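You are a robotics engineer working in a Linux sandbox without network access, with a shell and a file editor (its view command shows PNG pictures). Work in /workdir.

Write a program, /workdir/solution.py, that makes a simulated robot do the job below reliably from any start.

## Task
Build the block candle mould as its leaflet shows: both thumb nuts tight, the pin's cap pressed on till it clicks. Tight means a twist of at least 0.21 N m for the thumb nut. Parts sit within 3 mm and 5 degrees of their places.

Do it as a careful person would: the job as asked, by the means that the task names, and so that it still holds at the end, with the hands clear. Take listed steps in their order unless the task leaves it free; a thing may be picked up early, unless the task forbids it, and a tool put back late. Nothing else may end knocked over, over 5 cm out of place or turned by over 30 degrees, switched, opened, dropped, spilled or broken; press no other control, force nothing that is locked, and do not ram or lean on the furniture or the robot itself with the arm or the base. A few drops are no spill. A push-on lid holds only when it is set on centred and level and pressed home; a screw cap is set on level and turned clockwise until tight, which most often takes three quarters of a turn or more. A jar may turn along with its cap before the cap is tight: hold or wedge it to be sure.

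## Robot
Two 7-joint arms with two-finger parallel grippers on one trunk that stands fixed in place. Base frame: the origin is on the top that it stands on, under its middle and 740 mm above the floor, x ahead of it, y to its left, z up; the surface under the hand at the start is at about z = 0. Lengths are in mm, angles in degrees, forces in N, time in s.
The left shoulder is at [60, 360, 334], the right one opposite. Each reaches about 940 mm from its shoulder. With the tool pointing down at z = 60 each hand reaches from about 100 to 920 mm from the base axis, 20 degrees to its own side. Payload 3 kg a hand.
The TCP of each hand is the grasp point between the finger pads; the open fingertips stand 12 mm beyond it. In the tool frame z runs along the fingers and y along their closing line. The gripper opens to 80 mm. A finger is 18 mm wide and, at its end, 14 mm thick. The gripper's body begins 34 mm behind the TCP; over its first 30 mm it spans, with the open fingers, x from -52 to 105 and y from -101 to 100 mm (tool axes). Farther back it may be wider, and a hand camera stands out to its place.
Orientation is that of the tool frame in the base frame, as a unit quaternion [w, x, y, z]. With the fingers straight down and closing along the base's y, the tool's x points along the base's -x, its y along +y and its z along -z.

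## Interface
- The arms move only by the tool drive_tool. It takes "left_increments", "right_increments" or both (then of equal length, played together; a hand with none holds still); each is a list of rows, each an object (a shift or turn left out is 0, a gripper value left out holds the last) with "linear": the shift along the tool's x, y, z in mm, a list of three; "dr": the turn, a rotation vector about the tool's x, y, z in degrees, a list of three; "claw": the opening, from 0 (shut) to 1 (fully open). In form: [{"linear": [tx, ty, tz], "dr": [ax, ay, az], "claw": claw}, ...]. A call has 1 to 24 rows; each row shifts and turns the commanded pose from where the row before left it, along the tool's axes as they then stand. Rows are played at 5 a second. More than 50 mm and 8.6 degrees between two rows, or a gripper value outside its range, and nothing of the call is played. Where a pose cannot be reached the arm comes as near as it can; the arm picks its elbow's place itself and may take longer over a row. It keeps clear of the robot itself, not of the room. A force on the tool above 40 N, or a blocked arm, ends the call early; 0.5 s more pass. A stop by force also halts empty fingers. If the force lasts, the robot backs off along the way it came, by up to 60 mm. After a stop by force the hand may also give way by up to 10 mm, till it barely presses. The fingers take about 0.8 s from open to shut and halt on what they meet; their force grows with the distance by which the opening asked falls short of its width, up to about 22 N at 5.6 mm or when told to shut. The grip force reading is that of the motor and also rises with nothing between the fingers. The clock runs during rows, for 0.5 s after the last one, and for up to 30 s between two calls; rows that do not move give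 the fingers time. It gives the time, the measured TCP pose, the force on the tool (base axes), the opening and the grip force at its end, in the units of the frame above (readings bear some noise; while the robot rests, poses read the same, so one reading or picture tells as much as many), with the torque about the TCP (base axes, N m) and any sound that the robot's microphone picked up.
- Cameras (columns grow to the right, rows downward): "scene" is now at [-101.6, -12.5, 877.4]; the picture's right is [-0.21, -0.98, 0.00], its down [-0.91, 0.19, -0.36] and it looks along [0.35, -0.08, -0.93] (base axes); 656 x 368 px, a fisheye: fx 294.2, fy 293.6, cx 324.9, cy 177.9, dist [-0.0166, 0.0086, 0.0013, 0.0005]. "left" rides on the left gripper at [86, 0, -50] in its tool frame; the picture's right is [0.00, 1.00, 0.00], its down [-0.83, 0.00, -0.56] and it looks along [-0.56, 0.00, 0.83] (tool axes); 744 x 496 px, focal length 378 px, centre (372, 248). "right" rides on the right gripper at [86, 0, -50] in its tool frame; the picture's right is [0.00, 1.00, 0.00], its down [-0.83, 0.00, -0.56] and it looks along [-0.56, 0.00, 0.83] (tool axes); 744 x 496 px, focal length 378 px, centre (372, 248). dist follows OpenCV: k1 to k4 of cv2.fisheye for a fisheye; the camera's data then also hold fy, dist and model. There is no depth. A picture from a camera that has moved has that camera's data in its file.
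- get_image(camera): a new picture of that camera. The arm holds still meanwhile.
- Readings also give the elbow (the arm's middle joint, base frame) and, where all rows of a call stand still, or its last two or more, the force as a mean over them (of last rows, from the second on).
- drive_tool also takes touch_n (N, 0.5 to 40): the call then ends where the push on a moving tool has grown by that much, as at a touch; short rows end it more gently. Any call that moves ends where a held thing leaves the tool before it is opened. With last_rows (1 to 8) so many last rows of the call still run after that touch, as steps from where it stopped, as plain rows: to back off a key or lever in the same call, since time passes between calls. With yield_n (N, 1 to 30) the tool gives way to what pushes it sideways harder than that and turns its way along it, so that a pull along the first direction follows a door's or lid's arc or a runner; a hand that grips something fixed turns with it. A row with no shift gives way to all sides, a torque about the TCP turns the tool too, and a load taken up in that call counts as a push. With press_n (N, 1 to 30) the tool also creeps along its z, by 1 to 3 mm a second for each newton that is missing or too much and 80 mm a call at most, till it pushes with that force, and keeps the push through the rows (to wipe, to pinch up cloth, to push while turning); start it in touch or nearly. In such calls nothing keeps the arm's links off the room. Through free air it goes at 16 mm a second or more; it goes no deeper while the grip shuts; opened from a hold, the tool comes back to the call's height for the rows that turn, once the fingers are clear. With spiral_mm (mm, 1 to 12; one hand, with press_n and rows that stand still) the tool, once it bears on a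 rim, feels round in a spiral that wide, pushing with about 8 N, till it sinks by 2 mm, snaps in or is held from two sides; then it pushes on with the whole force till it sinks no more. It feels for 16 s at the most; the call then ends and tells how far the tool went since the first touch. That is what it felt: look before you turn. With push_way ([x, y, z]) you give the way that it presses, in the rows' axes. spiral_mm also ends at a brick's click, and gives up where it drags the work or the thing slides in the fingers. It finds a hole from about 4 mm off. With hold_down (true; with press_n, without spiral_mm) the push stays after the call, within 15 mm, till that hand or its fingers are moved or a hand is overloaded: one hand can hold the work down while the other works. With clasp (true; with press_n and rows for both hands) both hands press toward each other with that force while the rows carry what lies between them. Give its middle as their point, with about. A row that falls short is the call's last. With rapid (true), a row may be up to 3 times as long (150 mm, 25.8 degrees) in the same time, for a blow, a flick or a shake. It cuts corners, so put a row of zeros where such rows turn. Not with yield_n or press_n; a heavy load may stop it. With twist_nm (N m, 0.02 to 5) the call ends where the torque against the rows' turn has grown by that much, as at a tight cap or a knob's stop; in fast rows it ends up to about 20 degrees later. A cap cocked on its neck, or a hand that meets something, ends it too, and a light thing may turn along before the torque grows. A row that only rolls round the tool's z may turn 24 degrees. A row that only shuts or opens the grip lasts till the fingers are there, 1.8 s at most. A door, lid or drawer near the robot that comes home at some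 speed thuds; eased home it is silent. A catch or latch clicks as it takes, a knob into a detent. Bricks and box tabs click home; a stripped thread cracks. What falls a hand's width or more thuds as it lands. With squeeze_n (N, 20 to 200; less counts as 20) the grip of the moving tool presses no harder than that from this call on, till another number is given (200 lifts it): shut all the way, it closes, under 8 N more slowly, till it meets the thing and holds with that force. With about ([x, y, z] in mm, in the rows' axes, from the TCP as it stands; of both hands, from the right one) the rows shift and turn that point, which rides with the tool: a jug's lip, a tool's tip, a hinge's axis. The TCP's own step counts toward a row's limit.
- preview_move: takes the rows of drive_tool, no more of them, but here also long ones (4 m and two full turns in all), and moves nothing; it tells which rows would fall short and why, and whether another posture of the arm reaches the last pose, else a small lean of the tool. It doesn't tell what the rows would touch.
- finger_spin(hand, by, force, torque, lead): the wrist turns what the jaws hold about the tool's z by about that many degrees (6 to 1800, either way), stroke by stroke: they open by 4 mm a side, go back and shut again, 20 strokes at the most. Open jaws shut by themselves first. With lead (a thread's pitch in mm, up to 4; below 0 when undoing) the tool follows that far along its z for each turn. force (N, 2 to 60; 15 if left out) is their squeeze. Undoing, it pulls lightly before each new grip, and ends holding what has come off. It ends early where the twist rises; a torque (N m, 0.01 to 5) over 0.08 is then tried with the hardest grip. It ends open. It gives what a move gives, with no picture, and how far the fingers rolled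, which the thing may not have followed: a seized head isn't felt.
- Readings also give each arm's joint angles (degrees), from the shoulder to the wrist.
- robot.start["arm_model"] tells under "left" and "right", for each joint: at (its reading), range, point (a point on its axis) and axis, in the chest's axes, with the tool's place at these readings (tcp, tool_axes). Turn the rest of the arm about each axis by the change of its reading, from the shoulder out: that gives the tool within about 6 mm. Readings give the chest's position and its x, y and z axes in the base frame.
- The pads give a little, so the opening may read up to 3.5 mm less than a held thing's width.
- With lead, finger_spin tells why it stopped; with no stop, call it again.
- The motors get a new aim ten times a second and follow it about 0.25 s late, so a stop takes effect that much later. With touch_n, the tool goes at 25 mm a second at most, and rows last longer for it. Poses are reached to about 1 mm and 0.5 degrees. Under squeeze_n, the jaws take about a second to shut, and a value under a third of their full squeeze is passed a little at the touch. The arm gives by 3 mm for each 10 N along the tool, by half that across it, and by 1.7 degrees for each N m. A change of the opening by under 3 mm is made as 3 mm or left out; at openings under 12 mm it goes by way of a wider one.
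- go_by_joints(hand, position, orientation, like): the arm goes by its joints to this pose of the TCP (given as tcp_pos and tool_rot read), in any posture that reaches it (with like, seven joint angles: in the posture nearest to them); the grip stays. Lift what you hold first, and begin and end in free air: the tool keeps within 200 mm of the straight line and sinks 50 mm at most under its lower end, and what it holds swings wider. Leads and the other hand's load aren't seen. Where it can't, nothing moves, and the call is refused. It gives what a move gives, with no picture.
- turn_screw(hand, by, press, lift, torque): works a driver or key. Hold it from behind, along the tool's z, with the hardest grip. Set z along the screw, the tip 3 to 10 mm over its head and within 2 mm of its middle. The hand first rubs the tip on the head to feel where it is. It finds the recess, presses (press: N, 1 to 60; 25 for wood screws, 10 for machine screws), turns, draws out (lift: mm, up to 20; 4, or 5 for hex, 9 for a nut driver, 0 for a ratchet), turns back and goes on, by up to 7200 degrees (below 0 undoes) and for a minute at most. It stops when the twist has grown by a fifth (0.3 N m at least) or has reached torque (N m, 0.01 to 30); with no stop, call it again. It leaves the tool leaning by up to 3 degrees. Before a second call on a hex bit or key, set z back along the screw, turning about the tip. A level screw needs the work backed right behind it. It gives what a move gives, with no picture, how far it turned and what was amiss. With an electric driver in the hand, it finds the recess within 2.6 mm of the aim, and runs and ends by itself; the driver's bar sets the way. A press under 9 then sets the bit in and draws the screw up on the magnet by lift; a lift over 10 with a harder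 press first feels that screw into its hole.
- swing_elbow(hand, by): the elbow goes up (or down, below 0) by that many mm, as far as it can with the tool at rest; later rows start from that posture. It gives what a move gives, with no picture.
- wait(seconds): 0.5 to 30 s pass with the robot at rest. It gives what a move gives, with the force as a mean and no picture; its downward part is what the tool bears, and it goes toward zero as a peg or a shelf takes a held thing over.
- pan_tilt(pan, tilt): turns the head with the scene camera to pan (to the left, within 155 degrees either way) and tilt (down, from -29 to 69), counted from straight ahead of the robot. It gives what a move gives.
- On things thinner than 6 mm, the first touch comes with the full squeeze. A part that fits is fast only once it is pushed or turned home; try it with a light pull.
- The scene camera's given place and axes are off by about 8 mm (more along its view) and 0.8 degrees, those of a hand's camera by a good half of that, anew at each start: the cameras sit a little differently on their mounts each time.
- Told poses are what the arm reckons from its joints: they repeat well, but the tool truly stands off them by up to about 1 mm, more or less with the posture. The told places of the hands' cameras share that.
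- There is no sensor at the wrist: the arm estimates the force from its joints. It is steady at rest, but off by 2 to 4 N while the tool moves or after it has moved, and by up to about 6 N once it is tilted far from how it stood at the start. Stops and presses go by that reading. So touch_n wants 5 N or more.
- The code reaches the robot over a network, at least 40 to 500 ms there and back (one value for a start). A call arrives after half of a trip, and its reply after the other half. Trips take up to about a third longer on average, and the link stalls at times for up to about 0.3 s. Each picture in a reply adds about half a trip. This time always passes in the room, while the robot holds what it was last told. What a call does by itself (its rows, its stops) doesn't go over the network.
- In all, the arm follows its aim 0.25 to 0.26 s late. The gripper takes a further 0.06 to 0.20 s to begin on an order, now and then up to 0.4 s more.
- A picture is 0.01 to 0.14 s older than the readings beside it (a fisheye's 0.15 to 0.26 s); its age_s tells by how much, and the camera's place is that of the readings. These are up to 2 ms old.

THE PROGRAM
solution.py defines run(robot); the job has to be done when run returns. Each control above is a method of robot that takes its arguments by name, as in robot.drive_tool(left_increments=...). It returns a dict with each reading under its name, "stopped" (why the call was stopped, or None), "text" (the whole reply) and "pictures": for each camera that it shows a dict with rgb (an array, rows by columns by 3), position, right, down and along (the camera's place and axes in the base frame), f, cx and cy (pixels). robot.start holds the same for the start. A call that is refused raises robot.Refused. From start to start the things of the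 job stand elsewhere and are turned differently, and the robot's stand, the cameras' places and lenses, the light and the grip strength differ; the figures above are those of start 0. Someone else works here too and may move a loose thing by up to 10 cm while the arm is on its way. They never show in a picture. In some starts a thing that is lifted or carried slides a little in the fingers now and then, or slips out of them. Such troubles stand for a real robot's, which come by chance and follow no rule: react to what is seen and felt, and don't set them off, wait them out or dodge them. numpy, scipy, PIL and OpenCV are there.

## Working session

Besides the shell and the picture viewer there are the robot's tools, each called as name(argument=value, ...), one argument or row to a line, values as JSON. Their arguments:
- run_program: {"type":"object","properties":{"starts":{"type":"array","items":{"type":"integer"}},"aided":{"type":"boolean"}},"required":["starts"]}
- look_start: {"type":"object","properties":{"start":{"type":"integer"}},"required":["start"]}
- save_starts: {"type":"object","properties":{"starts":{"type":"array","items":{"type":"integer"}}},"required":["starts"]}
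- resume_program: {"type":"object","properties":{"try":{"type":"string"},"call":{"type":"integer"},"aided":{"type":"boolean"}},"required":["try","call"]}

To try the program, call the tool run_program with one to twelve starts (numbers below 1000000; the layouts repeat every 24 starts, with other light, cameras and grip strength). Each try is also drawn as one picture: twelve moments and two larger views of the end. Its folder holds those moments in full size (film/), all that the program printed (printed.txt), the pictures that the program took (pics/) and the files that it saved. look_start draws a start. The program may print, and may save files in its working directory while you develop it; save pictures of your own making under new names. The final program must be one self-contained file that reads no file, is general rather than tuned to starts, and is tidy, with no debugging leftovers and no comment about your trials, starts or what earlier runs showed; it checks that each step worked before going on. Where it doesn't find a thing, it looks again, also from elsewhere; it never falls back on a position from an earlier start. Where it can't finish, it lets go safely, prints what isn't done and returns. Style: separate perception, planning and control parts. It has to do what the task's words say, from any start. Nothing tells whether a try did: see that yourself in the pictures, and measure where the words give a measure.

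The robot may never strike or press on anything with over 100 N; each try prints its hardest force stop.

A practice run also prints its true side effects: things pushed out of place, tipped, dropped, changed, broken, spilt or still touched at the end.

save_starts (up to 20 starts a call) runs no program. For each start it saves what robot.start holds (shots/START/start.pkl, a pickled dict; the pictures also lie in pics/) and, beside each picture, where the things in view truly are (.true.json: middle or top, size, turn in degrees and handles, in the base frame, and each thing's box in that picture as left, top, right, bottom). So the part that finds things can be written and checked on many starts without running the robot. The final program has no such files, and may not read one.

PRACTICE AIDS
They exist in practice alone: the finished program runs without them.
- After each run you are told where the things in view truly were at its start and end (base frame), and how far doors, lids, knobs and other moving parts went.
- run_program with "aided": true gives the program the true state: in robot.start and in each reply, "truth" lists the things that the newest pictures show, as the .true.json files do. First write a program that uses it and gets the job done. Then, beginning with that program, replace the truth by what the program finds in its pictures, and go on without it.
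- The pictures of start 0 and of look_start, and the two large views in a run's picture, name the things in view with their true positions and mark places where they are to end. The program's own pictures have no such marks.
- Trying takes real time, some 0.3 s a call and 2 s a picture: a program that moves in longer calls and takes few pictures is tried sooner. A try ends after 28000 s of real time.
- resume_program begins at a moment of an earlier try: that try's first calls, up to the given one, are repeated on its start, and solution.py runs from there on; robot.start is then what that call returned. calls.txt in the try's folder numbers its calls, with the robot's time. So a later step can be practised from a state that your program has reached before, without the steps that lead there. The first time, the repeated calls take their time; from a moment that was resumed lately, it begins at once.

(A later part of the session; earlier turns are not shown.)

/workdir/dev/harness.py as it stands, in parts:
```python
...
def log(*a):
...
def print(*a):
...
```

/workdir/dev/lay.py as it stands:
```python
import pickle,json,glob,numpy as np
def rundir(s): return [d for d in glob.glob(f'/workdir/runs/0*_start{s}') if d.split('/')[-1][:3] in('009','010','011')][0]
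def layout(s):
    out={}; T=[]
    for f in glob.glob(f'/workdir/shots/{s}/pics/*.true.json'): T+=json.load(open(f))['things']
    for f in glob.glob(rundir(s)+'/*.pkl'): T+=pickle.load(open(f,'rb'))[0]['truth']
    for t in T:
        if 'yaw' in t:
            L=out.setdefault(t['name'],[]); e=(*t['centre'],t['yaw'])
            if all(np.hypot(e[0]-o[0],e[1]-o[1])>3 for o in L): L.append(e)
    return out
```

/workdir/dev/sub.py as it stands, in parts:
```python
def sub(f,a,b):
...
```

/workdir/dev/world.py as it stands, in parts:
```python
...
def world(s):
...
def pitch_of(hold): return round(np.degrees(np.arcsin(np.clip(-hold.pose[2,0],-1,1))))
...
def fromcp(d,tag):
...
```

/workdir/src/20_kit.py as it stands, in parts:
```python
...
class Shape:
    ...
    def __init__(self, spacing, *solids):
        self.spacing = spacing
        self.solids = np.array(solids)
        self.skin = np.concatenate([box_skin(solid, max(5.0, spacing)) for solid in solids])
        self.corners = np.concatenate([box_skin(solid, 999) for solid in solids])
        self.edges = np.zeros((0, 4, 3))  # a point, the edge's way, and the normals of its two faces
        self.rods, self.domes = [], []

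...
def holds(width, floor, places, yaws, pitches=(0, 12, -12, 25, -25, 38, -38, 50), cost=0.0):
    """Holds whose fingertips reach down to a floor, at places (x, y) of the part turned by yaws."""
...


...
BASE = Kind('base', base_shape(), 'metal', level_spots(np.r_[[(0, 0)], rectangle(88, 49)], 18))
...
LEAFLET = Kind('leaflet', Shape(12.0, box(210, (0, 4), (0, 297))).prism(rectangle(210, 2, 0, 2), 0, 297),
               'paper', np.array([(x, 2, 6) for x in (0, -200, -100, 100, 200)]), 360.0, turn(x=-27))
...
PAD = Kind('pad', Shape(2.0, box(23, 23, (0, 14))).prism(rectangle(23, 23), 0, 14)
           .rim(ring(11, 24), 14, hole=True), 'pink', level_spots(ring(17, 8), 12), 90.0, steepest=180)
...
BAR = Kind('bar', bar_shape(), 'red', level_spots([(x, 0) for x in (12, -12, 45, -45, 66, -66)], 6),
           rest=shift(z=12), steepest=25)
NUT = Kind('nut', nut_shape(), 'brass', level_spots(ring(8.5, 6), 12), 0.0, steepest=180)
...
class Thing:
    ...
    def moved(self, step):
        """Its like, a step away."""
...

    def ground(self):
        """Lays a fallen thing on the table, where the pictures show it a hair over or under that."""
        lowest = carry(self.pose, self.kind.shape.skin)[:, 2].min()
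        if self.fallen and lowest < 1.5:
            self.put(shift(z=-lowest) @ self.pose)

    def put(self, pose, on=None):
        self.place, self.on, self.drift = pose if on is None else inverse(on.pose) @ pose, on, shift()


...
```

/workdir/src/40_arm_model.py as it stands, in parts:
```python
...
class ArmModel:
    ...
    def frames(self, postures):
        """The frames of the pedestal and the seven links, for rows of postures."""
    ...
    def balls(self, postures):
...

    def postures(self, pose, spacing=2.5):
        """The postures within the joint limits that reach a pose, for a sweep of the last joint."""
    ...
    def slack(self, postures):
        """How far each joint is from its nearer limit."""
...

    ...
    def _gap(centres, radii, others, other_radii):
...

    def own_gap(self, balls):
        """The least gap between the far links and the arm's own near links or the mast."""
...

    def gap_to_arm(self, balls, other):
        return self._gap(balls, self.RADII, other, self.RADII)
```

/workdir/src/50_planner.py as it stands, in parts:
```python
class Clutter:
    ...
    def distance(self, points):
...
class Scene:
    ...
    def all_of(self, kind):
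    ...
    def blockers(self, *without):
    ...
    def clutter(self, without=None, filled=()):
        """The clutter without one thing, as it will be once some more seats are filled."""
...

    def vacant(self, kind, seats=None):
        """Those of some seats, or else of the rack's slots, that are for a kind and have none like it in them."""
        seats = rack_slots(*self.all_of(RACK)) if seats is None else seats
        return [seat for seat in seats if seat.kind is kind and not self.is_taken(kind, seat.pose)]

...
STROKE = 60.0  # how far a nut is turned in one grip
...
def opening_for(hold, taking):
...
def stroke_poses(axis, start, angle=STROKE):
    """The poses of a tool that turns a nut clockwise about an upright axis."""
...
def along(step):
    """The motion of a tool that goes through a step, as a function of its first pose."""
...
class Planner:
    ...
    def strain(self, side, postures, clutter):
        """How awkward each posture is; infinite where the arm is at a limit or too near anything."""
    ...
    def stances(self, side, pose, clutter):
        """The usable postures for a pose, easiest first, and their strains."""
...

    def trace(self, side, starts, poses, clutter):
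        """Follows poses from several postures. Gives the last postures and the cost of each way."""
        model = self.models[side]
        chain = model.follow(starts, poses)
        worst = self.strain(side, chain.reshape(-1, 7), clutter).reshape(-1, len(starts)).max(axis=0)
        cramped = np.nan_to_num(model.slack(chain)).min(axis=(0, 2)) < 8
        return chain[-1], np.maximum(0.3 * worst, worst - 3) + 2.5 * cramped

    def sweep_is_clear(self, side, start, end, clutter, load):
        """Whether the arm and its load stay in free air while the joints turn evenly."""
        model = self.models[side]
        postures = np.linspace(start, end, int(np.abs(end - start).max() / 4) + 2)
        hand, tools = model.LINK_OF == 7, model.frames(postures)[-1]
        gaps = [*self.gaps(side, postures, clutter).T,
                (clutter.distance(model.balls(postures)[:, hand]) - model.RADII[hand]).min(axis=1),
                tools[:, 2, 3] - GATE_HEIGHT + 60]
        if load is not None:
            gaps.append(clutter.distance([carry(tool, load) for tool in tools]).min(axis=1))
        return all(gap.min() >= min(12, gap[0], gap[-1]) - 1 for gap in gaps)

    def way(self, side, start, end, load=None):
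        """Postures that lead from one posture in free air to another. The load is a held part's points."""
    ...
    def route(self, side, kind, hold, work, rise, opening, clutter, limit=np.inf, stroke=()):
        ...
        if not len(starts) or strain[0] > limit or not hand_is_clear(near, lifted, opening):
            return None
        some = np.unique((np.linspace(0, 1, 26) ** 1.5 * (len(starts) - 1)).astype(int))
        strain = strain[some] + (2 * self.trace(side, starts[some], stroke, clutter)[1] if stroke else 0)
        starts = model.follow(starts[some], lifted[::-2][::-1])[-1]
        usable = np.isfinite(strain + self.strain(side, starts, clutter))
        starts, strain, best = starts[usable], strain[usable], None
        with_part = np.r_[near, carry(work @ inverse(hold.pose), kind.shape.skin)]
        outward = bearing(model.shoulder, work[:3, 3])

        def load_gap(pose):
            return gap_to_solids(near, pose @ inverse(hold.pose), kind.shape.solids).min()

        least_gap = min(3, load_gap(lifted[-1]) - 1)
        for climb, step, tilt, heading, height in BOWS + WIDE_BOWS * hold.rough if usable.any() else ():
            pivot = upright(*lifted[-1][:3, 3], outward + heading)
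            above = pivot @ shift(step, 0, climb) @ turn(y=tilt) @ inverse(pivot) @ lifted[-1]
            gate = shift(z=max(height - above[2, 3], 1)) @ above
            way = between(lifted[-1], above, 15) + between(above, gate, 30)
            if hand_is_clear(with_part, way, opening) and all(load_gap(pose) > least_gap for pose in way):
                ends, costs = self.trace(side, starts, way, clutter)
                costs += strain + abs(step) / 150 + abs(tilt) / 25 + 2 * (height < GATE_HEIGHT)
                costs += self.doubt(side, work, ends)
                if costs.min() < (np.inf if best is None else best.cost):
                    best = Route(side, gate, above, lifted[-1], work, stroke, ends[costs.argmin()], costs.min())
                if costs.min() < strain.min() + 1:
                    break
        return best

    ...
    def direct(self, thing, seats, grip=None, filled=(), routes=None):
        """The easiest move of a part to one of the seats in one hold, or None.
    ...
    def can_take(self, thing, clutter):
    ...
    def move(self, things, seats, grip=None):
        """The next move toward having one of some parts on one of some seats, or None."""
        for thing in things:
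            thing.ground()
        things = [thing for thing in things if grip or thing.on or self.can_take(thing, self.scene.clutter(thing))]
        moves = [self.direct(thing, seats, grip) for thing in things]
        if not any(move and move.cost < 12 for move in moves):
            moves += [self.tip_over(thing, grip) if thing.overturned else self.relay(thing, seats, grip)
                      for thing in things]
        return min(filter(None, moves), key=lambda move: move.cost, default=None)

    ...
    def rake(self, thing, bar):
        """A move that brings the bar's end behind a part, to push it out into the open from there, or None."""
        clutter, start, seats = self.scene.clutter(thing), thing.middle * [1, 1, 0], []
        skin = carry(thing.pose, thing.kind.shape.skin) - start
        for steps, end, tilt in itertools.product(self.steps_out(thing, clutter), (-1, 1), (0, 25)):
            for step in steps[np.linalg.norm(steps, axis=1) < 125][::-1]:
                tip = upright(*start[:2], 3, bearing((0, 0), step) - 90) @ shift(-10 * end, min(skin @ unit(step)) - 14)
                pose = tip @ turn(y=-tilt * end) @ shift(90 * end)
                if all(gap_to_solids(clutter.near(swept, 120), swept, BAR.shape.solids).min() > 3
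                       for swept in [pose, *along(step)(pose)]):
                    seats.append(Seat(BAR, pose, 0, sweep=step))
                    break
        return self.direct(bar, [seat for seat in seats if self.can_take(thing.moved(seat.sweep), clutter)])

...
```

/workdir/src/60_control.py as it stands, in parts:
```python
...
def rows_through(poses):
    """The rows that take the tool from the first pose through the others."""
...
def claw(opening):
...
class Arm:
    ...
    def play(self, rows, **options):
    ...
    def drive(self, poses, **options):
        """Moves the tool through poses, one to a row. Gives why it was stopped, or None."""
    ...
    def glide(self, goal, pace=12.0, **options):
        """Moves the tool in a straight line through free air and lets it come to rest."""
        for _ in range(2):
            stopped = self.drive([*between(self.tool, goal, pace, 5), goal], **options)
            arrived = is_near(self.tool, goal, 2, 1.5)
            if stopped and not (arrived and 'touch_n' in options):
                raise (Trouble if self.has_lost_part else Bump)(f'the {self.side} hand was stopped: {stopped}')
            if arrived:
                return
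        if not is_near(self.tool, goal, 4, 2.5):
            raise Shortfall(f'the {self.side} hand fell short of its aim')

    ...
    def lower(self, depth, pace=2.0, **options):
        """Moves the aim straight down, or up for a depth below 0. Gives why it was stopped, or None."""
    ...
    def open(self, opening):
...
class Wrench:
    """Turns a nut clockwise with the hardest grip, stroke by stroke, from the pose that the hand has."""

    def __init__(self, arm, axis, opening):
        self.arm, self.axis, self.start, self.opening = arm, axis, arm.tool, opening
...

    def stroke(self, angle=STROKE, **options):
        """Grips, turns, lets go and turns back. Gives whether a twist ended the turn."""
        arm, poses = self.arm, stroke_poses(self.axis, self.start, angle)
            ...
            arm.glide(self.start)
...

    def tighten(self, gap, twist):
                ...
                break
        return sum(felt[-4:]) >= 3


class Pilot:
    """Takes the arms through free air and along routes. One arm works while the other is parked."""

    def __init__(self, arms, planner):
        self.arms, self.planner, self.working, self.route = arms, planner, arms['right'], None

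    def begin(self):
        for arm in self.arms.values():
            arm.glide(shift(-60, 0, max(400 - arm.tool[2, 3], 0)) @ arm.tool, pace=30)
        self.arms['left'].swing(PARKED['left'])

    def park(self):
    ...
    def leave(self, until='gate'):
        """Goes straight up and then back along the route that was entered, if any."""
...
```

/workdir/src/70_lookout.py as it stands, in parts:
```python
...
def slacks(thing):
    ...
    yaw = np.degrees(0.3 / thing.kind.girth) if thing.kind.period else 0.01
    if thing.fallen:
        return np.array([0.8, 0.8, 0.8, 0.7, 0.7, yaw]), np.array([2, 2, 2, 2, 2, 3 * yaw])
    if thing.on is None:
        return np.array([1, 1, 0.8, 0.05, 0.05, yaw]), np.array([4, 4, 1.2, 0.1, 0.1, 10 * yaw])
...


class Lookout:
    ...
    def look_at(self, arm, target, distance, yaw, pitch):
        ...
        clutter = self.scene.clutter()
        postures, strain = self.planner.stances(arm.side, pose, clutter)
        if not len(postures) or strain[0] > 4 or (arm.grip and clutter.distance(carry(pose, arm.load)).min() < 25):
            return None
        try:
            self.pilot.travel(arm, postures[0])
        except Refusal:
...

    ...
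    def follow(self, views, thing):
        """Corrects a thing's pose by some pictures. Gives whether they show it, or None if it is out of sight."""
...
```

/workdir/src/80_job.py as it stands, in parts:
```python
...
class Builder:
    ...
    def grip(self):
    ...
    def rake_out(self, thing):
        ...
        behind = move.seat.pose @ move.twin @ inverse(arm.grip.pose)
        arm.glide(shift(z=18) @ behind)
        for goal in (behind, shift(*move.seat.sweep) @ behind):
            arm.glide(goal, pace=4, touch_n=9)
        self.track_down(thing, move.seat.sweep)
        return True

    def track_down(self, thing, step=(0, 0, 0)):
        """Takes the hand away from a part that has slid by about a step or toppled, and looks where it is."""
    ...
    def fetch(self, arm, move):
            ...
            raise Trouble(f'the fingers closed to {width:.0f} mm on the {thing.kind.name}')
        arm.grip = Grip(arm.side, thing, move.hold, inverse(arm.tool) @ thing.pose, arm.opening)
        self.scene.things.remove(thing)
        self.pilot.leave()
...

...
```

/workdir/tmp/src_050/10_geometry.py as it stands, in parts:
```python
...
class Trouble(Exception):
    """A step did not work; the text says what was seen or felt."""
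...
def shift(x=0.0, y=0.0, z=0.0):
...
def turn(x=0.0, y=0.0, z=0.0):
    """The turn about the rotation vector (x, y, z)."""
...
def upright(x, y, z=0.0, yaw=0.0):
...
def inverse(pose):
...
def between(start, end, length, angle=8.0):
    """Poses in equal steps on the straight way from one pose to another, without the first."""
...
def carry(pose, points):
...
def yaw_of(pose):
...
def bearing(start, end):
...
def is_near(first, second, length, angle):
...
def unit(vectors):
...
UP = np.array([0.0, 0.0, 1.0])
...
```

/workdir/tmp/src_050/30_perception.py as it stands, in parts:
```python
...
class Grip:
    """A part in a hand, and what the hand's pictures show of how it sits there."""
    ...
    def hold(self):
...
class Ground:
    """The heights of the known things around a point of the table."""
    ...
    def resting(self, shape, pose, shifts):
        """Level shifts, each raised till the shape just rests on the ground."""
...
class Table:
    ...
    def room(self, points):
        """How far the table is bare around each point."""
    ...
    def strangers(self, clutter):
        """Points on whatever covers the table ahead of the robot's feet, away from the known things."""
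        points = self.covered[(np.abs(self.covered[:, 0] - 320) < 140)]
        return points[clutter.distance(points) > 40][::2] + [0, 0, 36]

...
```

View /workdir/tmp/m.png

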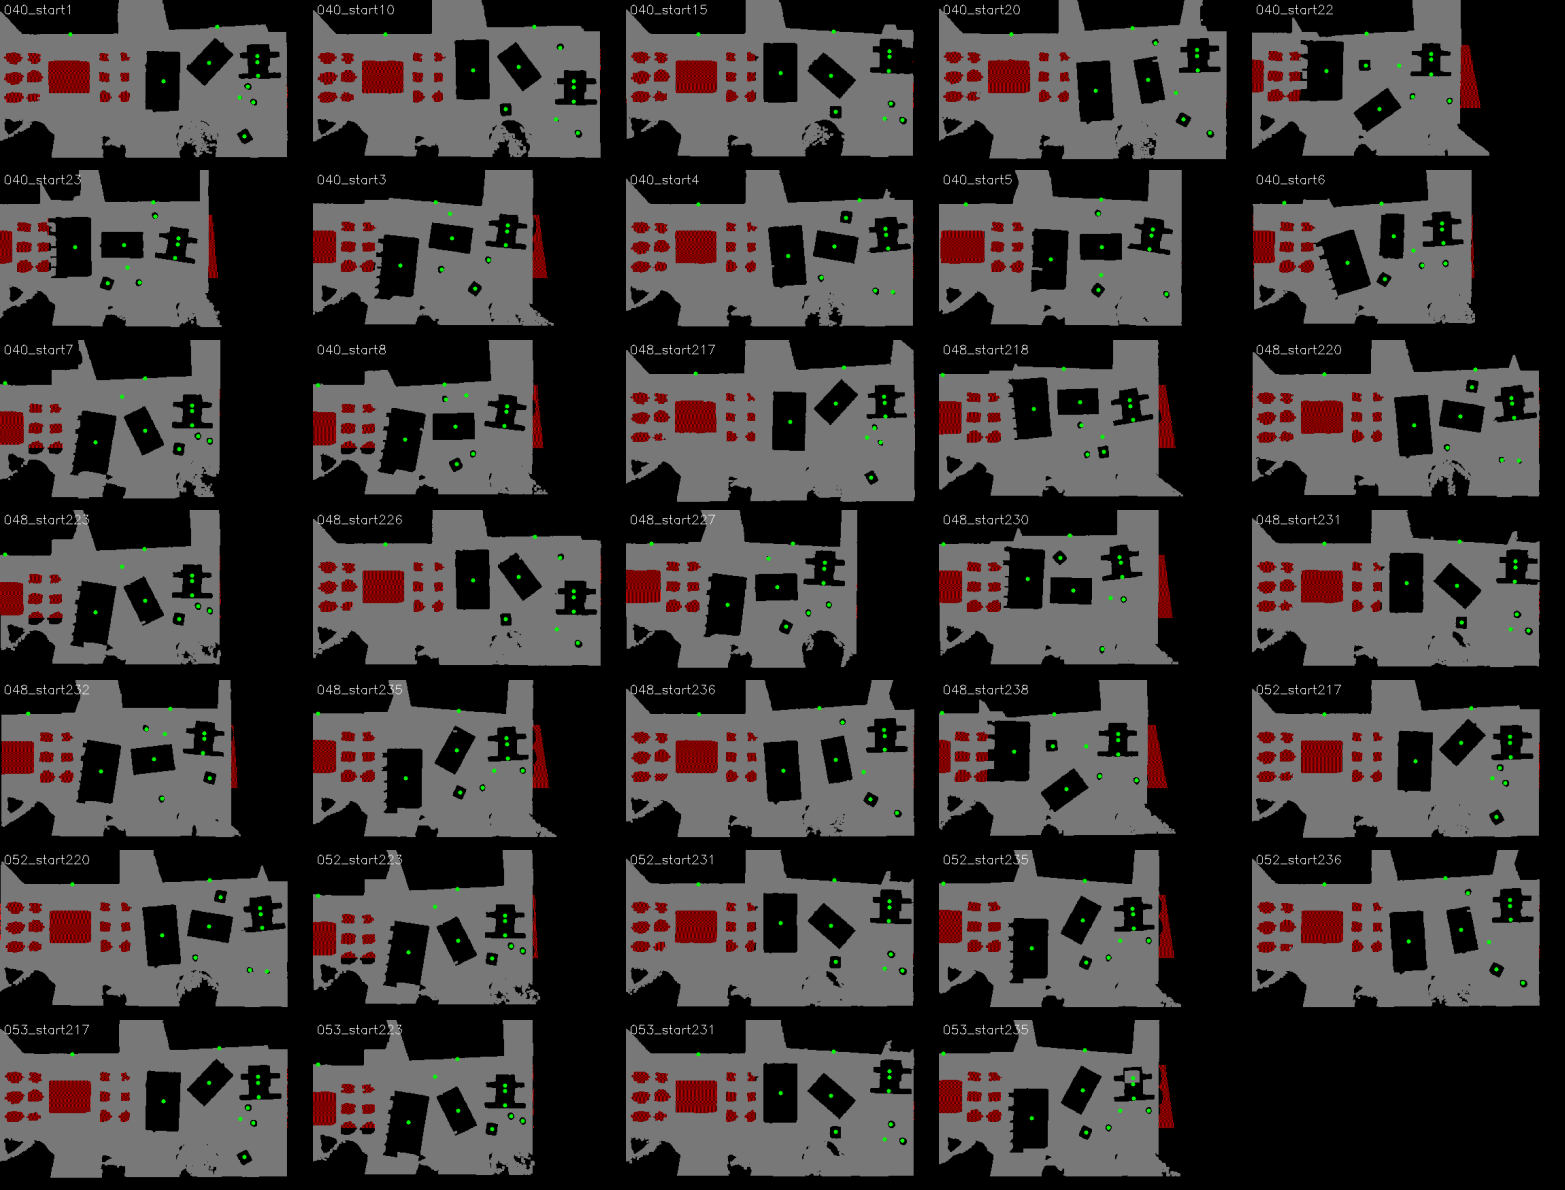

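```bash
cd /workdir && cp -r src tmp/src_053 && cat dev/sub.py && cat src/10_geometry* | sed -n 1,170p
```

```text
def sub(f,a,b):
    import glob
    f=glob.glob(f'/workdir/src/{f}*')[0]
    s=open(f).read(); assert s.count(a)==1,(f,a,s.count(a)); open(f,'w').write(s.replace(a,b))
"""Builds the block candle mould as its leaflet shows.

The file has five parts: geometry, the kit, perception, planning and control, and then the job.
Lengths are in mm and angles in degrees; poses are 4 x 4 matrices in the robot's base frame.
"""
import contextlib
import copy
import functools
import itertools
from collections import Counter
from dataclasses import dataclass, field

import cv2
import numpy as np
from scipy.optimize import least_squares
from scipy.spatial import cKDTree
from scipy.spatial.transform import Rotation


class Trouble(Exception):
    """A step did not work; the text says what was seen or felt."""
    weight = 1.0  # how much it counts toward giving the step up
    blame = 0  # how much it counts against the route that the hand was on


class Refusal(Trouble):
    """The robot would not carry out a motion; nothing has moved."""
    weight = 0.0


class Shortfall(Trouble):
    """A hand did not get to its aim, though nothing stopped it."""
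    blame = 1


class Bump(Trouble):
    """A hand met something on its way."""
    blame = 3


class NoWay(Trouble):
    """The planner finds no way to do a step."""
    weight = 3.0


class Impasse(Exception):
    """The job can't be finished; the text says why."""


class GivenUp(Impasse):
    """A step has been tried too often."""


# ================================================================================================
# Geometry
# ================================================================================================

def shift(x=0.0, y=0.0, z=0.0):
    pose = np.eye(4)
    pose[:3, 3] = x, y, z
    return pose


def turn(x=0.0, y=0.0, z=0.0):
    """The turn about the rotation vector (x, y, z)."""
    pose = np.eye(4)
    pose[:3, :3] = cv2.Rodrigues(np.radians([float(x), float(y), float(z)]))[0]
    return pose


def upright(x, y, z=0.0, yaw=0.0):
    return shift(x, y, z) @ turn(z=yaw)


def nudge(step):
    """The pose of six numbers: a shift, then a rotation vector."""
    return shift(*step[:3]) @ turn(*step[3:6])


def as_step(pose):
    return np.r_[pose[:3, 3], Rotation.from_matrix(pose[:3, :3]).as_rotvec(degrees=True)]


def inverse(pose):
    return np.linalg.inv(pose)


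def between(start, end, length, angle=8.0):
    """Poses in equal steps on the straight way from one pose to another, without the first."""
    step = as_step(inverse(start) @ end)
    count = int(np.ceil(max(np.linalg.norm(step[:3]) / length, np.linalg.norm(step[3:]) / angle, 1e-6)))
    return [start @ nudge(step * (k + 1) / count) for k in range(count)]


def carry(pose, points):
    return np.asarray(points, float) @ pose[:3, :3].T + pose[:3, 3]


def yaw_of(pose):
    return float(np.degrees(np.arctan2(pose[1, 0], pose[0, 0])))


def tilt_of(pose):
    return float(np.degrees(np.arccos(np.clip(pose[2, 2], -1, 1))))


def turned_like(pose, yaw):
    """A pose turned on the spot about the upright."""
    return upright(*pose[:3, 3], yaw) @ shift(*-pose[:3, 3]) @ pose


def levelled(pose, z):
    return upright(*pose[:2, 3], z, yaw_of(pose))


def apart(first, second):
    """The level distance between two poses."""
    return float(np.linalg.norm(first[:2, 3] - second[:2, 3]))


def bearing(start, end):
    return float(np.degrees(np.arctan2(end[1] - start[1], end[0] - start[0])))


def is_near(first, second, length, angle):
    step = as_step(inverse(first) @ second)
    return np.linalg.norm(step[:3]) <= length and np.linalg.norm(step[3:]) <= angle


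def unit(vectors):
    return vectors / np.maximum(np.linalg.norm(vectors, axis=-1, keepdims=True), 1e-9)


def box(x, y, z):
    """A box from its three (low, high) spans; a single number is a half width."""
    return np.array([(-span, span) if np.isscalar(span) else span for span in (x, y, z)], float).T


def drum(radius, span, x=0.0):
    """Boxes that about fill an upright cylinder from within."""
    halves = [radius * np.array([np.cos(angle), np.sin(angle)])
              for angle in np.radians([45] if radius < 4 else [17, 45, 73])]
    return [box((x - along, x + along), across, span) for along, across in halves]


def box_distance(points, boxes):
    """Signed distances of points (..., 3) from each of the boxes: (..., number of boxes)."""
    boxes = np.asarray(boxes)
    out = np.maximum(boxes[:, 0] - points[..., None, :], points[..., None, :] - boxes[:, 1])
    return np.linalg.norm(np.maximum(out, 0), axis=-1) + np.minimum(out.max(axis=-1), 0)


def box_skin(solid, spacing):
    """Points on the faces of a box."""
    axes = [np.linspace(low, high, int(np.ceil((high - low) / spacing)) + 1) for low, high in solid.T]
    grid = np.stack(np.meshgrid(*axes), -1).reshape(-1, 3)
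    return grid[((grid == solid[0]) | (grid == solid[1])).any(axis=1)]


def rectangle(half_x, half_y, x=0.0, y=0.0):
    return np.array([[-1, -1], [1, -1], [1, 1], [-1, 1]]) * [half_x, half_y] + [x, y]


def ring(radius, sides, x=0.0, y=0.0):
    angles = np.arange(sides) * 2 * np.pi / sides
    return np.c_[x + radius * np.cos(angles), y + radius * np.sin(angles)]


UP = np.array([0.0, 0.0, 1.0])
FINGERS_DOWN = np.diag([-1.0, 1.0, -1.0, 1.0])
```

```bash
cd /workdir && cat > tmp/ed1.py <<'EOF'
exec(open('/workdir/dev/sub.py').read())
# A: flat things
sub('20','''    def ground(self):
        """Lays a fallen thing on the table, where the pictures show it a hair over or under that."""
        lowest = carry(self.pose, self.kind.shape.skin)[:, 2].min()
        if self.fallen and lowest < 1.5:
            self.put(shift(z=-lowest) @ self.pose)

''','')
sub('10','''def apart(first, second):''','''def flattened(pose, pivot):
    """A pose turned about a point till the steepest of its axes is upright."""
    axis = pose[:3, np.abs(pose[2, :3]).argmax()]
    return shift(*pivot) @ turn(*np.degrees(np.cross(axis * np.sign(axis[2]), UP))) @ shift(*-pivot) @ pose


def apart(first, second):''')
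sub('50','''    def vacant(self, kind, seats=None):''','''    def ground(self, thing):
        """Lays a fallen thing flat and on its ground, where the pictures show it a hair off that."""
        shape, flat = thing.kind.shape, flattened(thing.pose, thing.middle)
        is_flat = thing.kind.period and np.abs(carry(flat - thing.pose, shape.corners)).max() < 4
        pose, supports = (flat, self.blockers(thing, *self.all_of(LEAFLET))) if is_flat else (thing.pose, ())
        rise = Ground(thing.middle, supports).resting(shape, pose, np.zeros((1, 3)))[0, 2]
        if (-3 if is_flat else -1.5) < rise < 4:
            thing.put(shift(z=rise) @ pose)

    def vacant(self, kind, seats=None):''')
sub('50','''            thing.ground()
''','''            if thing.fallen:
                self.scene.ground(thing)
''')
sub('60','''            arrived = is_near(self.tool, goal, 2, 1.5)
            if stopped and not (arrived and 'touch_n' in options):
                raise (Trouble if self.has_lost_part else Bump)(f'the {self.side} hand was stopped: {stopped}')
            if arrived:
                return
''','''            if stopped and not ('touch_n' in options and is_near(self.tool, goal, 3.5, 2)):
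                raise (Trouble if self.has_lost_part else Bump)(f'the {self.side} hand was stopped: {stopped}')
            if stopped or is_near(self.tool, goal, 2, 1.5):
                return
''')
# B: table edge
sub('30','''        points = self.covered[(np.abs(self.covered[:, 0] - 320) < 140)]
        return points[clutter.distance(points) > 40][::2] + [0, 0, 36]''','''        ahead = self.points[np.abs(self.points[:, 0] - 320) < 140]
        bare = self.room(ahead) > 0
        points = ahead[~bare & (ahead[:, 1] > ahead[bare, 1].min() + 15)]
        return points[clutter.distance(points) > 40][::2] + [0, 0, 36]''')
# C: load against the own arm
sub('40','''    def gap_to_arm(self, balls, other):''','''    def load_gap(self, postures, load):
        """The least gap between some points of the tool's frame and the arm's near links or the mast."""
        tools, near = self.frames(postures)[-1], self.LINK_OF <= 3
        points, sizes = load @ tools[:, :3, :3].transpose(0, 2, 1) + tools[:, None, :3, 3], np.zeros(len(load))
        return np.minimum(self._gap(points, sizes, self.balls(postures)[:, near], self.RADII[near]),
                          self._gap(points, sizes, self.MAST[None, :, :3], self.MAST[:, 3]))

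    def gap_to_arm(self, balls, other):''')
EOF
python3 tmp/ed1.py && cat > tmp/q4.py <<'EOF'
exec(open('/workdir/dev/world.py').read())
S,P=fromcp('053_start235','12'); m=P.models['right']
def path(q,dz,load,name):
    T=m.frames(np.array(q,float))[-1][0]
    ch=m.follow(np.array([q],float),between(T,shift(z=dz)@T,20))[:,0]
    print(name,T[:3,3].round(),m.load_gap(ch,load).round(), m.own_gap(m.balls(ch)).round())
import re
def hold_of(run,call):
    L=open(f'/workdir/runs/{run}/log.txt').read().split('\n'); k=[i for i,l in enumerate(L) if l.startswith(f'{call} ')][0]
    print([l for l in L[:k] if l.startswith('MOVE')][-1]); print('\n'.join(l[:200] for l in L[k-4:k+1]))
for r,c in (('052_start231',125),('040_start10',52)): hold_of(r,c)
for q in ([53,63,-125,148,29,126,-26],[119,64,-122,148,19,118,-45]):
    for h in PAD.holds:
        if pitch_of(h) in (46,) and abs(yaw_of(h.pose))>179: path(q,-230,carry(inverse(h.pose),PAD.shape.skin),f'pad {h.pose[:3,3].round()}')
for x in (45,-45,14,-14):
    h=holds(18,1,[(x,0)],[0],[12])[0]
    path([96,68,-130,151,33,122,-20],-230,carry(inverse(h.pose),BAR.shape.skin),f'bar {x}')
EOF
OMP_NUM_THREADS=1 timeout 400 python3 -u tmp/q4.py
```

```text
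MOVE pad right at [ -0.   -24.1   16.81] lean 46 drop 0 cost 18.6 to [140. 160.   0.] None
122 259s drive r 2  p [ 170.4 -434.5   17. ] z [-0.12  0.71] F [ 0.7 -0.7  6.7] M [-0.19  0.28 -0.08] w 43.2   
  gripped 43.2
123 260s drive r 3  p [ 170.4 -434.4   23.3] z [-0.12  0.71] F [-0.5 -0.5 -0.5] M [-0.12  0.18 -0.37] w 43.2   
124 262s drive r 8  p [ 200.5 -496.4   48.3] z [-0.13  0.71] F [-2.1  0.5  0. ] M [-0.17  0.16 -0.14] w 43.2 [ 33  60 -71 156  66  94 -31]  
125 266s drive r 16  p [ 200.9 -497.5  330. ] z [-0.12  0.71] F [ 0.3 -2.1 -0.1] M [-0.2  -0.03 -0.25] w 43.6 [  53   63 -125  148   29  126  -26]  the right upper arm leant on something, up to 7 N
MOVE pad right at [24.1   0.   16.81] lean 46 drop 0 cost 18.5 to [140. 200.   0.] None
49 123s drive r 2  p [ 201.9 -340.2   16.2] z [-0.72 -0.06] F [-0.6  0.2  0.7] M [ 0.01 -0.15  0.05] w 43.2   
  gripped 43.2
50 125s drive r 3  p [ 201.6 -340.2   22.5] z [-0.72 -0.05] F [-0.7  0.2 -2.9] M [ 0.02  0.08 -0.04] w 43.2   
51 127s drive r 7  p [ 246.3 -332.1   63.2] z [-0.72 -0.05] F [-2.5 -0.4 -2.1] M [-0.14  0.08 -0.12] w 43.2 [100  59 -73 156  55  85 -43]  
52 131s drive r 15  p [ 247.  -333.4  329.9] z [-0.71 -0.05] F [ 2.6 -0.6 -4.3] M [-0.1   0.13  0.02] w 43.2 [ 119   64 -122  148   19  118  -45]  the right upper arm leant on something, up to 10 N
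bar 45 [ 264. -380.  329.] [ 6.  6.  7. 13. 23. 36. 45. 43. 44. 48. 44. 38.] [36. 42. 34. 28. 25. 25. 28. 35. 43. 54. 64. 65.]
bar -45 [ 264. -380.  329.] [35. 40. 47. 57. 69. 75. 75. 79. 82. 77. 74. 73.] [36. 42. 34. 28. 25. 25. 28. 35. 43. 54. 64. 65.]
bar 14 [ 264. -380.  329.] [ 7.  8. 12. 21. 32. 46. 48. 49. 52. 55. 48. 44.] [36. 42. 34. 28. 25. 25. 28. 35. 43. 54. 64. 65.]
bar -14 [ 264. -380.  329.] [16. 20. 26. 35. 47. 60. 59. 61. 65. 63. 58. 55.] [36. 42. 34. 28. 25. 25. 28. 35. 43. 54. 64. 65.]
```

```bash
cd /workdir && cat > tmp/q4.py <<'EOF'
exec(open('/workdir/dev/world.py').read())
S,P=fromcp('053_start235','12'); m=P.models['right']
def path(q,dz,load,name):
    T=m.frames(np.array(q,float))[-1][0]
    ch=m.follow(np.array([q],float),between(T,shift(z=dz)@T,20))[:,0]
    print(name,T[:3,3].round(),m.load_gap(ch,load).round(), m.own_gap(m.balls(ch)).round())
    b=m.balls(ch); 
    print('  pairs', [(i,j,round(float((np.linalg.norm(b[:,m.LINK_OF==i][:,:,None]-b[:,m.LINK_OF==j][:,None],axis=3)-m.RADII[m.LINK_OF==i][:,None]-m.RADII[m.LINK_OF==j]).min()))) for i in (0,1,2,3) for j in (4,5,6,7)])
h=[h for h in PAD.holds if np.allclose(np.abs(h.pose[:3,3]),[24.1,0,16.81],atol=0.1)][0]
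for q in ([53,63,-125,148,29,126,-26],[119,64,-122,148,19,118,-45]):
    path(q,-280,carry(inverse(h.pose),PAD.shape.skin),f'pad {h.pose[:3,3].round()}')
EOF
OMP_NUM_THREADS=1 timeout 400 python3 -u tmp/q4.py; grep -A12 "^125 " runs/052_start231/log.txt | cut -c1-200; grep -B3 -A3 "^625 \|^630 \|^755 \|^793 " runs/053_start235/log.txt | cut -c1-200;  grep "^MOVE bar" runs/053_start235/log.txt
```

```text
pad [24.  0. 17.] [ 202. -500.  330.] [20. 29. 40. 54. 58. 58. 61. 67. 62. 60. 60. 61. 65. 71.] [30. 37. 40. 33. 30. 30. 33. 40. 49. 60. 65. 66. 70. 76.]
  pairs [(0, 4, 297), (0, 5, 241), (0, 6, 195), (0, 7, 65), (1, 4, 165), (1, 5, 131), (1, 6, 121), (1, 7, 30), (2, 4, 65), (2, 5, 101), (2, 6, 230), (2, 7, 144), (3, 4, -20), (3, 5, 65), (3, 6, 269), (3, 7, 195)]
pad [24.  0. 17.] [ 249. -332.  330.] [22. 30. 41. 55. 54. 54. 57. 59. 54. 52. 52. 53. 57. 64.] [18. 16. 16. 16. 18. 20. 23. 27. 32. 38. 45. 52. 60. 66.]
  pairs [(0, 4, 295), (0, 5, 222), (0, 6, 196), (0, 7, 66), (1, 4, 166), (1, 5, 132), (1, 6, 123), (1, 7, 22), (2, 4, 65), (2, 5, 102), (2, 6, 232), (2, 7, 138), (3, 4, -20), (3, 5, 65), (3, 6, 270), (3, 7, 219)]
125 266s drive r 16  p [ 200.9 -497.5  330. ] z [-0.12  0.71] F [ 0.3 -2.1 -0.1] M [-0.2  -0.03 -0.25] w 43.6 [  53   63 -125  148   29  126  -26]  the right upper arm leant on something, up to 7 N
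126 image right
   track 33 pad [126] d [-1.09  0.1  -0.06 -0.    0.69  0.73] z 312.5 sup 0.22 98
  SLID [  2.38   0.07   2.19   0.41 -24.86   0.41]
127 270s go_by r 0  p [ 418.9 -431.9  336.4] z [-0.59  0.3 ] F [ 0.9 -3.1 -0.3] M [ 0.09  0.07 -0.27] w 43.6 [  80   27 -104  122   21  109   -2]  
128 273s go_by r 0  p [ 536.1 -111.7  355. ] z [-0.11  0.72] F [ 0.5 -1.4  1.3] M [-0.21  0.11 -0.17] w 43.6 [ 84 -11 -66 128  44  58  42]  
129 275s go_by r 0  p [205.5 160.9 330. ] z [-0.    0.72] F [ 0.3 -0.7  1.3] M [-0.13 -0.01 -0.14] w 43.6 [104 -11 -23 144  66   3 106]  
130 276s drive r 1  p [205.6 160.9 329.8] z [-0.01  0.72] F [ 0.2 -0.5  1.4] M [-0.18 -0.01 -0.16] w 43.6   
131 preview_move every row is in reach
132 282s drive r 24  p [206.  160.2  58.1] z [0.   0.72] F [-0.3 -0.6  1.8] M [-0.3   0.15  0.17] w 43.6 [108  31 -32 132 145  32  36]  
133 284s drive r 8  p [140.5 136.5  34.7] z [0.01 0.72] F [0.6 2.1 3.9] M [ 0.03  0.14 -0.2 ] w 43.6 [116  31 -31 137 159  34  28]  
134 285s drive r 2  p [140.5 135.8  33.4] z [-0.    0.72] F [ 2.4 -0.4  7.7] M [ 0.05  0.08 -0.15] w 43.6   
135 286s drive r 6 {'touch_n': 7} p [139.4 135.3  30.7] z [-0.    0.72] F [-2.1 -1.2  0.2] M [-0.09 -0.08 -0.17] w 43.6  stopped in row 3 (right hand): the force on the tool changed by as much as was 
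622 1170s go_by r 0  p [ 262.6 -377.4  330. ] z [-0.43  0.42] F [ 3.3  0.3 -2.9] M [-0.13  0.22  0.  ] w 17.1 [  95   68 -130  151   33  123  -22]  
623 1171s drive r 1  p [ 262.  -378.   329.6] z [-0.42  0.42] F [ 3.3  0.5 -2.6] M [-0.04  0.21  0.1 ] w 17.1   
624 preview_move every row is in reach
625 1176s drive r 21  p [ 262.5 -377.8   91.6] z [-0.43  0.43] F [ 0.7  0.5 -1.6] M [-0.06 -0.05 -0.07] w 17.1 [ 86  61 -86 163  67  95 -26]  the right upper arm leant on something, up to 6 N
626 image right
   track 334 bar [626] d [-0.    1.66  0.    0.05 -0.    0.06] z 97.1 sup 0.03 78
   track 335 nut [626] d [-0.  0.  0.  0.  0.  0.] z 0.0 sup 0.0 0
--
628 1180s drive r 6 {'touch_n': 9} p [ 262.7 -378.9   50.2] z [-0.43  0.43] F [ 1.4  1.  -2.6] M [-0.17  0.14 -0.13] w 17.1  stopped in row 3 (right hand): the force on the tool changed by as much as 
## Trouble: the right hand was stopped: stopped in row 3 (right hand): the force on the tool changed by as much as was asked; the commanded pose now lies on the row's line, as far along as the tool go
629 1182s drive r 5  p [ 262.3 -377.6   91.7] z [-0.42  0.42] F [ 3.   2.1 -3.5] M [-0.09  0.31  0.16] w 17.1   
630 1185s drive r 13  p [ 262.7 -378.2  330.1] z [-0.42  0.42] F [ 1.9 -0.2 -2.7] M [-0.1   0.23 -0.2 ] w 17.1 [  96   68 -130  151   33  122  -20]  the right upper arm leant on something, up to 7 N
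631 1188s go_by r 0  p [ 327.2 -422.7  291.2] z [-0.82  0.46] F [ 0.8 -0.4 -2.1] M [-0.03 -0.03 -0.29] w 17.1 [ 63  37 -89 129  19 124  -8]  
632 1190s go_by r 0  p [ 420.7 -441.8  391.5] z [-0.81  0.25] F [ 2.2 -1.  -1.5] M [-0.05  0.03 -0.31] w 17.1 [ 28   7 -45 106   4 126   2]  
633 1192s go_by r 0  p [ 389.5 -430.8  509.2] z [-0.56 -0.  ] F [ 2.9 -1.3 -1.3] M [ 0.02  0.13 -0.31] w 17.1 [ -4 -16  -4 108  -6 122  -9]  
--
753 1433s drive r 1  p [ 261.8 -415.2  309.6] z [-0.4  -0.39] F [ 2.3 -1.7  2.9] M [ 0.26 -0.05 -0.33] w 17.1   
754 image right
   track 470 bar [754] d [-0.01  0.12 -0.03  0.01  0.    0.27] z 293.9 sup 0.88 82
755 1436s go_by r 0  p [ 208.7 -432.8  322.6] z [-0.46  0.22] F [ 2.7 -0.5 -1.6] M [ 0.05  0.21 -0.1 ] w 17.1 [-27 -51   1 160   0 101  -1]  the right upper arm leant on something, up to 7 N
756 1438s go_by r 0  p [ 227.7 -483.6  309.2] z [0.05 0.56] F [ 1.6  0.2 -4.7] M [ 0.19  0.13 -0.03] w 17.1 [-82 -50  22 161  30 100  21]  
757 1439s drive r 1  p [ 227.6 -483.4  309.2] z [0.05 0.56] F [ 1.6  0.2 -4.7] M [ 0.17  0.13 -0.04] w 17.1   
758 image right
--
791 1503s drive r 1  p [ 107.  -169.5  310. ] z [ 0.39 -0.4 ] F [ 3.5 -1.1  2. ] M [ 0.07  0.58 -0.09] w 17.1   
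792 image right
   track 537 bar [792] d [-0.07 -0.21 -0.   -0.03  0.02  0.02] z 286.8 sup 0.94 93
793 1506s go_by r 0  p [ 122.5 -204.5  325.4] z [ 0.18 -0.5 ] F [ 0.5 -2.1  1.5] M [0.29 0.08 0.  ] w 0.0 [ 97 -55 -10 162 -17 104 -15] stopped (right hand): the held thing left the tool; the commande
## Trouble: the right arm was stopped: stopped (right hand): the held thing left the tool; the commanded pose is now the measured one.
## The bar is no longer in the fingers.
794 1508s go_by r 0  p [ 277.4 -242.5  435.1] z [-0.32 -0.44] F [ 1.  -2.6  0.5] M [ 0.13  0.16 -0.26] w 0.0 [ 45 -36  -6 135 -11 112 -13]  
MOVE bar right at [-14.   0.  13.] lean 0 drop 0 cost 2.7 to [ 349.41 -123.21  117.38] base
MOVE bar right at [-40.68  -0.52  20.66] lean 10 drop 0 cost 0.1 to [ 350.5  -124.01  116.93] base
MOVE bar right at [-39.06   0.45  17.7 ] lean 13 drop 0 cost 0.1 to [ 349.29 -124.32  117.  ] base
MOVE bar left at [14. -0. 13.] lean 0 drop 0 cost 2.2 to [ 350.14 -124.79  117.68] base
```

```bash
cd /workdir && cat > tmp/ed2.py <<'EOF'
exec(open('/workdir/dev/sub.py').read())
sub('40','''        """The least gap between some points of the tool's frame and the arm's near links or the mast."""
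        tools, near = self.frames(postures)[-1], self.LINK_OF <= 3
        points, sizes = load @ tools[:, :3, :3].transpose(0, 2, 1) + tools[:, None, :3, 3], np.zeros(len(load))
''','''        """The least gap between balls round some points of the tool's frame and the arm's near links or the mast."""
        tools, near = self.frames(postures)[-1], self.LINK_OF <= 3
        points, sizes = load @ tools[:, :3, :3].transpose(0, 2, 1) + tools[:, None, :3, 3], np.full(len(load), 22)
''')
sub('20','''        self.edges = np.zeros((0, 4, 3))  # a point''','''        self.sketch = np.r_[self.corners, self.skin[::len(self.skin) // 20]]  # a few points that show its bulk
        self.edges = np.zeros((0, 4, 3))  # a point''')
sub('50','''    def trace(self, side, starts, poses, clutter):
        """Follows poses from several postures. Gives the last postures and the cost of each way."""
        model = self.models[side]
        chain = model.follow(starts, poses)
        worst = self.strain(side, chain.reshape(-1, 7), clutter).reshape(-1, len(starts)).max(axis=0)
        cramped = np.nan_to_num(model.slack(chain)).min(axis=(0, 2)) < 8
        return chain[-1], np.maximum(0.3 * worst, worst - 3) + 2.5 * cramped
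''','''    def trace(self, side, starts, poses, clutter, load=None):
        """Follows poses from several postures. Gives the last postures and the cost of each way."""
        model = self.models[side]
        chain = model.follow(starts, poses)
        worst = self.strain(side, chain.reshape(-1, 7), clutter).reshape(-1, len(starts)).max(axis=0)
        costs = np.maximum(0.3 * worst, worst - 3) + 2.5 * (np.nan_to_num(model.slack(chain)).min(axis=(0, 2)) < 8)
        usable = np.isfinite(costs)
        if load is not None and usable.any():
            gaps = model.load_gap(chain[::-2, usable].reshape(-1, 7), load).reshape(-1, usable.sum())
            costs[usable] += np.maximum(10 - gaps.min(axis=0), 0) / 2
        return chain[-1], costs
''')
sub('50','''            gaps.append(clutter.distance([carry(tool, load) for tool in tools]).min(axis=1))
''','''            gaps += [clutter.distance([carry(tool, load) for tool in tools]).min(axis=1),
                     model.load_gap(postures, load)]
''')
sub('50','''        outward = bearing(model.shoulder, work[:3, 3])
''','''        outward = bearing(model.shoulder, work[:3, 3])
        load = None if kind is BASE else carry(inverse(hold.pose), kind.shape.sketch)
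''')
sub('50','''                ends, costs = self.trace(side, starts, way, clutter)
''','''                ends, costs = self.trace(side, starts, way, clutter, load)
''')
sub('70','''        postures, strain = self.planner.stances(arm.side, pose, clutter)
        if not len(postures) or strain[0] > 4 or (arm.grip and clutter.distance(carry(pose, arm.load)).min() < 25):
            return None
''','''        postures, strain = self.planner.stances(arm.side, pose, clutter)
        if not len(postures) or strain[0] > 4 or arm.grip and min(
                clutter.distance(carry(pose, arm.load)).min() - 25, *arm.model.load_gap(postures[0], arm.load)) < 0:
            return None
''')
# D: undo a started nut
sub('60','''    """Turns a nut clockwise with the hardest grip, stroke by stroke, from the pose that the hand has."""''',
'''    """Turns a nut with the hardest grip, stroke by stroke, from the pose that the hand has."""''')
sub('60','''        """Grips, turns, lets go and turns back. Gives whether a twist ended the turn."""''','''        """Grips, turns clockwise, lets go and turns back. Gives whether a twist ended the turn."""''')
sub('60','''        return sum(felt[-4:]) >= 3

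''','''        return sum(felt[-4:]) >= 3

    def undo(self):
        """Turns a nut that has caught its thread back, till a light pull lifts it off. It stays in the grip."""
        arm, poses = self.arm, stroke_poses(self.axis, self.start, -STROKE / 2)
        for _ in range(12):
            arm.play([claw(0), *rows_through(poses)])
            if not arm.lower(-10, 1, touch_n=7):
                return arm.glide(shift(z=10) @ self.start)
            arm.open(self.opening)
            arm.glide(self.start)
        raise Trouble('a nut does not come off its stud')

''')
sub('80','''        arm.grip = Grip(arm.side, thing, move.hold, inverse(arm.tool) @ thing.pose, arm.opening)
''','''        held = inverse(arm.tool) @ thing.pose
        if thing.kind is NUT and thing.on:
            Wrench(arm, thing.pose, opening_for(move.hold, False)).undo()
        arm.grip = Grip(arm.side, thing, move.hold, held, arm.opening)
''')
# E: rake end
sub('80','''        arm.glide(shift(z=18) @ behind)
        for goal in (behind, shift(*move.seat.sweep) @ behind):
            arm.glide(goal, pace=4, touch_n=9)
        self.track_down(thing, move.seat.sweep)
        return True
''','''        arm.glide(shift(z=18) @ behind)
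        arm.glide(behind, pace=4, touch_n=9)
        arm.drive(along(move.seat.sweep)(behind), touch_n=15)
        thing.put(shift(*(arm.tool - behind)[:2, 3] - 4 * unit(move.seat.sweep[:2])) @ thing.pose)
        self.pilot.leave()
        return True
''')
sub('50','''        return self.direct(bar, [seat for seat in seats if self.can_take(thing.moved(seat.sweep), clutter)])''',
'''        seats = [seat for seat in seats if self.scene.table.room(start + 1.2 * seat.sweep) > 15]
        return self.direct(bar, [seat for seat in seats if self.can_take(thing.moved(seat.sweep), clutter)])''')
EOF
python3 tmp/ed2.py && cat dev/t_plan.py; cat tmp/p11.py; cat dev/env.py | head -30
```

```text
exec(open('/workdir/dev/world.py').read())
import os; LIM=float(os.environ.get("LIM",999))
def show(m): return f'{m.bring.side[0]}{-pitch_of(m.hold) or ""}'+(f'd{m.drop}' if m.drop else '')+f'({m.cost:.0f})'
def acc(P,*a):
    try: r=P.access(*a); return f'{r[1].side[0]}{-pitch_of(r[0])}({r[1].cost:.0f})'
    except Trouble: return 'NONE'
for s in map(int,sys.argv[1:]):
    S,P=world(s); base=S.all_of(BASE)[0]; row=f'{s:2d}'; t=time.time(); steps=leaflet_steps(base)
    step=next((x for x in [p-base.pose[:3,3] for p in P.elbow_room(base)] if np.linalg.norm(x)<LIM and acc(P,base,base.pose,BASE.holds,lambda w:between(w,shift(*x)@w,10))!="NONE"),None)
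    if step is not None: row+=f' slide {step.round()} '+acc(P,base,base.pose,BASE.holds,lambda w:between(w,shift(*step)@w,10)); base.put(shift(*step)@base.pose)
    for kind in (NUT,CAP):
        seats=[x for x in steps if x.kind is kind]; filled=steps[:steps.index(seats[0])]
        for th in S.all_of(kind):
            if not P.direct(th,seats,None,filled):
                m=P.relay(th,seats,None,filled); row+=f' early {kind.name}:'+(show(m) if m else 'NONE')
                if m: th.put(m.seat.pose@m.twin)
    for seat in steps:
        ths=[x for x in S.all_of(seat.kind) if x.on is not base]; row+=f' {seat.kind.name[:2]}:'
        for k in range(3):
            m=P.move(ths[:1] if seat.kind is POST else ths,[seat])
            if not m: row+='NONE'; th=ths[0]; break
            row+=show(m); th=m.thing
            if m.seat is seat: break
            th.put(m.seat.pose@m.twin,m.seat.on); row+='>'
        th.place,th.on=seat.place,base
        if seat.kind is NUT:
            row+="+"+acc(P,th,shift(z=-THREAD)@seat.pose,NUT.holds,lambda w:stroke_poses(seat.pose,w)[1:])
        if seat.kind is CAP: row+='+'+acc(P,th,seat.pose,CAP_PUSHES)
    print(row,round(time.time()-t),flush=True)
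exec(open('/workdir/dev/world.py').read())
def show(m): return f'{m.bring.side[0]}{-pitch_of(m.hold)} at {m.hold.pose[0,3]:.0f} ({m.cost:.0f},f{m.fetch.cost:.0f}) sweep {m.seat.sweep.round()} tilt {tilt_of(m.seat.pose):.0f}' if m else None
for run,pos in (('048_start223',(160,-348)),('048_start235',(146,-311)),('048_start235',(150,-380)),('048_start223',(120,-285)),("048_start223",(150,-390)),("048_start226",(150,-370)),("048_start227",(140,-320)),("048_start232",(155,-360)),("048_start238",(130,-300))):
    S,P=fromcp(run,'11'); nut=min(S.all_of(NUT),key=lambda t:apart(t.pose,shift(*pos))); nut.put(upright(*pos)); t=time.time()
    print(run,pos,P.can_take(nut,S.clutter(nut)),round(time.time()-t),end=' '); d=None; print(d and d[0],round(time.time()-t),end=' ')
    print(show(P.rake(nut,S.all_of(BAR)[0])),round(time.time()-t),flush=True)
import glob,pickle,time,json,sys
for f in sorted(glob.glob('/workdir/src/*.py')): exec(compile(open(f).read(),f,'exec'))
exec(open('/workdir/dev/lay.py').read())
np.set_printoptions(linewidth=200,suppress=True,precision=2)
def cam_of(p):
    T=np.eye(4); T[:3,:3]=Rotation.from_matrix(np.c_[p['right'],p['down'],p['along']]).as_matrix(); T[:3,3]=p['position']; return T
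NOM=shift(86,0,-50); NOM[:3,:3]=np.array([[0,1,0],[-.829,0,-.559],[-.559,0,.829]]).T
def mkview(r,corr=np.zeros(6),opening=80):
    p=list(r['pictures'].values())[0]; return View(p,cam_of(p)@inverse(NOM),NOM@nudge(corr),opening)
def draw(view,items,scale=1,crop=None,blockers=(),gain=1.2):
    """items: (shape,pose); crop=(world point, half size px)"""
    if crop is None: M=np.array([[scale,0,(scale-1)/2],[0,scale,(scale-1)/2]],float); size=(int(744*scale),int(496*scale))
    else:
        c=view.pixels(np.array(crop[0],float)); h=crop[1]; M=np.array([[scale,0,-(c[0]-h)*scale],[0,scale,-(c[1]-h)*scale]]); size=(int(2*h*scale),)*2
    im=cv2.warpAffine(np.clip(view.rgb[:,:,::-1]*gain,0,255).astype(np.uint8),M,size,flags=cv2.INTER_CUBIC)
    for (sh,pose),col in zip(items,itertools.cycle([(0,0,255),(0,255,0),(255,0,0),(0,255,255),(255,0,255)])):
        P,_=view.outline(sh,pose,blockers)
        for p in view.pixels(carry(pose,P))@M[:,:2].T+M[:,2]: cv2.circle(im,(int(p[0]*16),int(p[1]*16)),12,col,-1,cv2.LINE_AA,4)
    return np.ascontiguousarray(im[::-1,::-1])
def grid(ims,cols,out='/workdir/tmp/m.png'):
    h=max(i.shape[0] for i in ims); w=max(i.shape[1] for i in ims)
    ims=[cv2.copyMakeBorder(i,0,h-i.shape[0],0,w-i.shape[1],0) for i in ims]; ims+=[ims[0]*0]*(-len(ims)%cols)
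    cv2.imwrite(out,np.vstack([np.hstack(ims[i:i+cols]) for i in range(0,len(ims),cols)]))
def log(*a): pass
```

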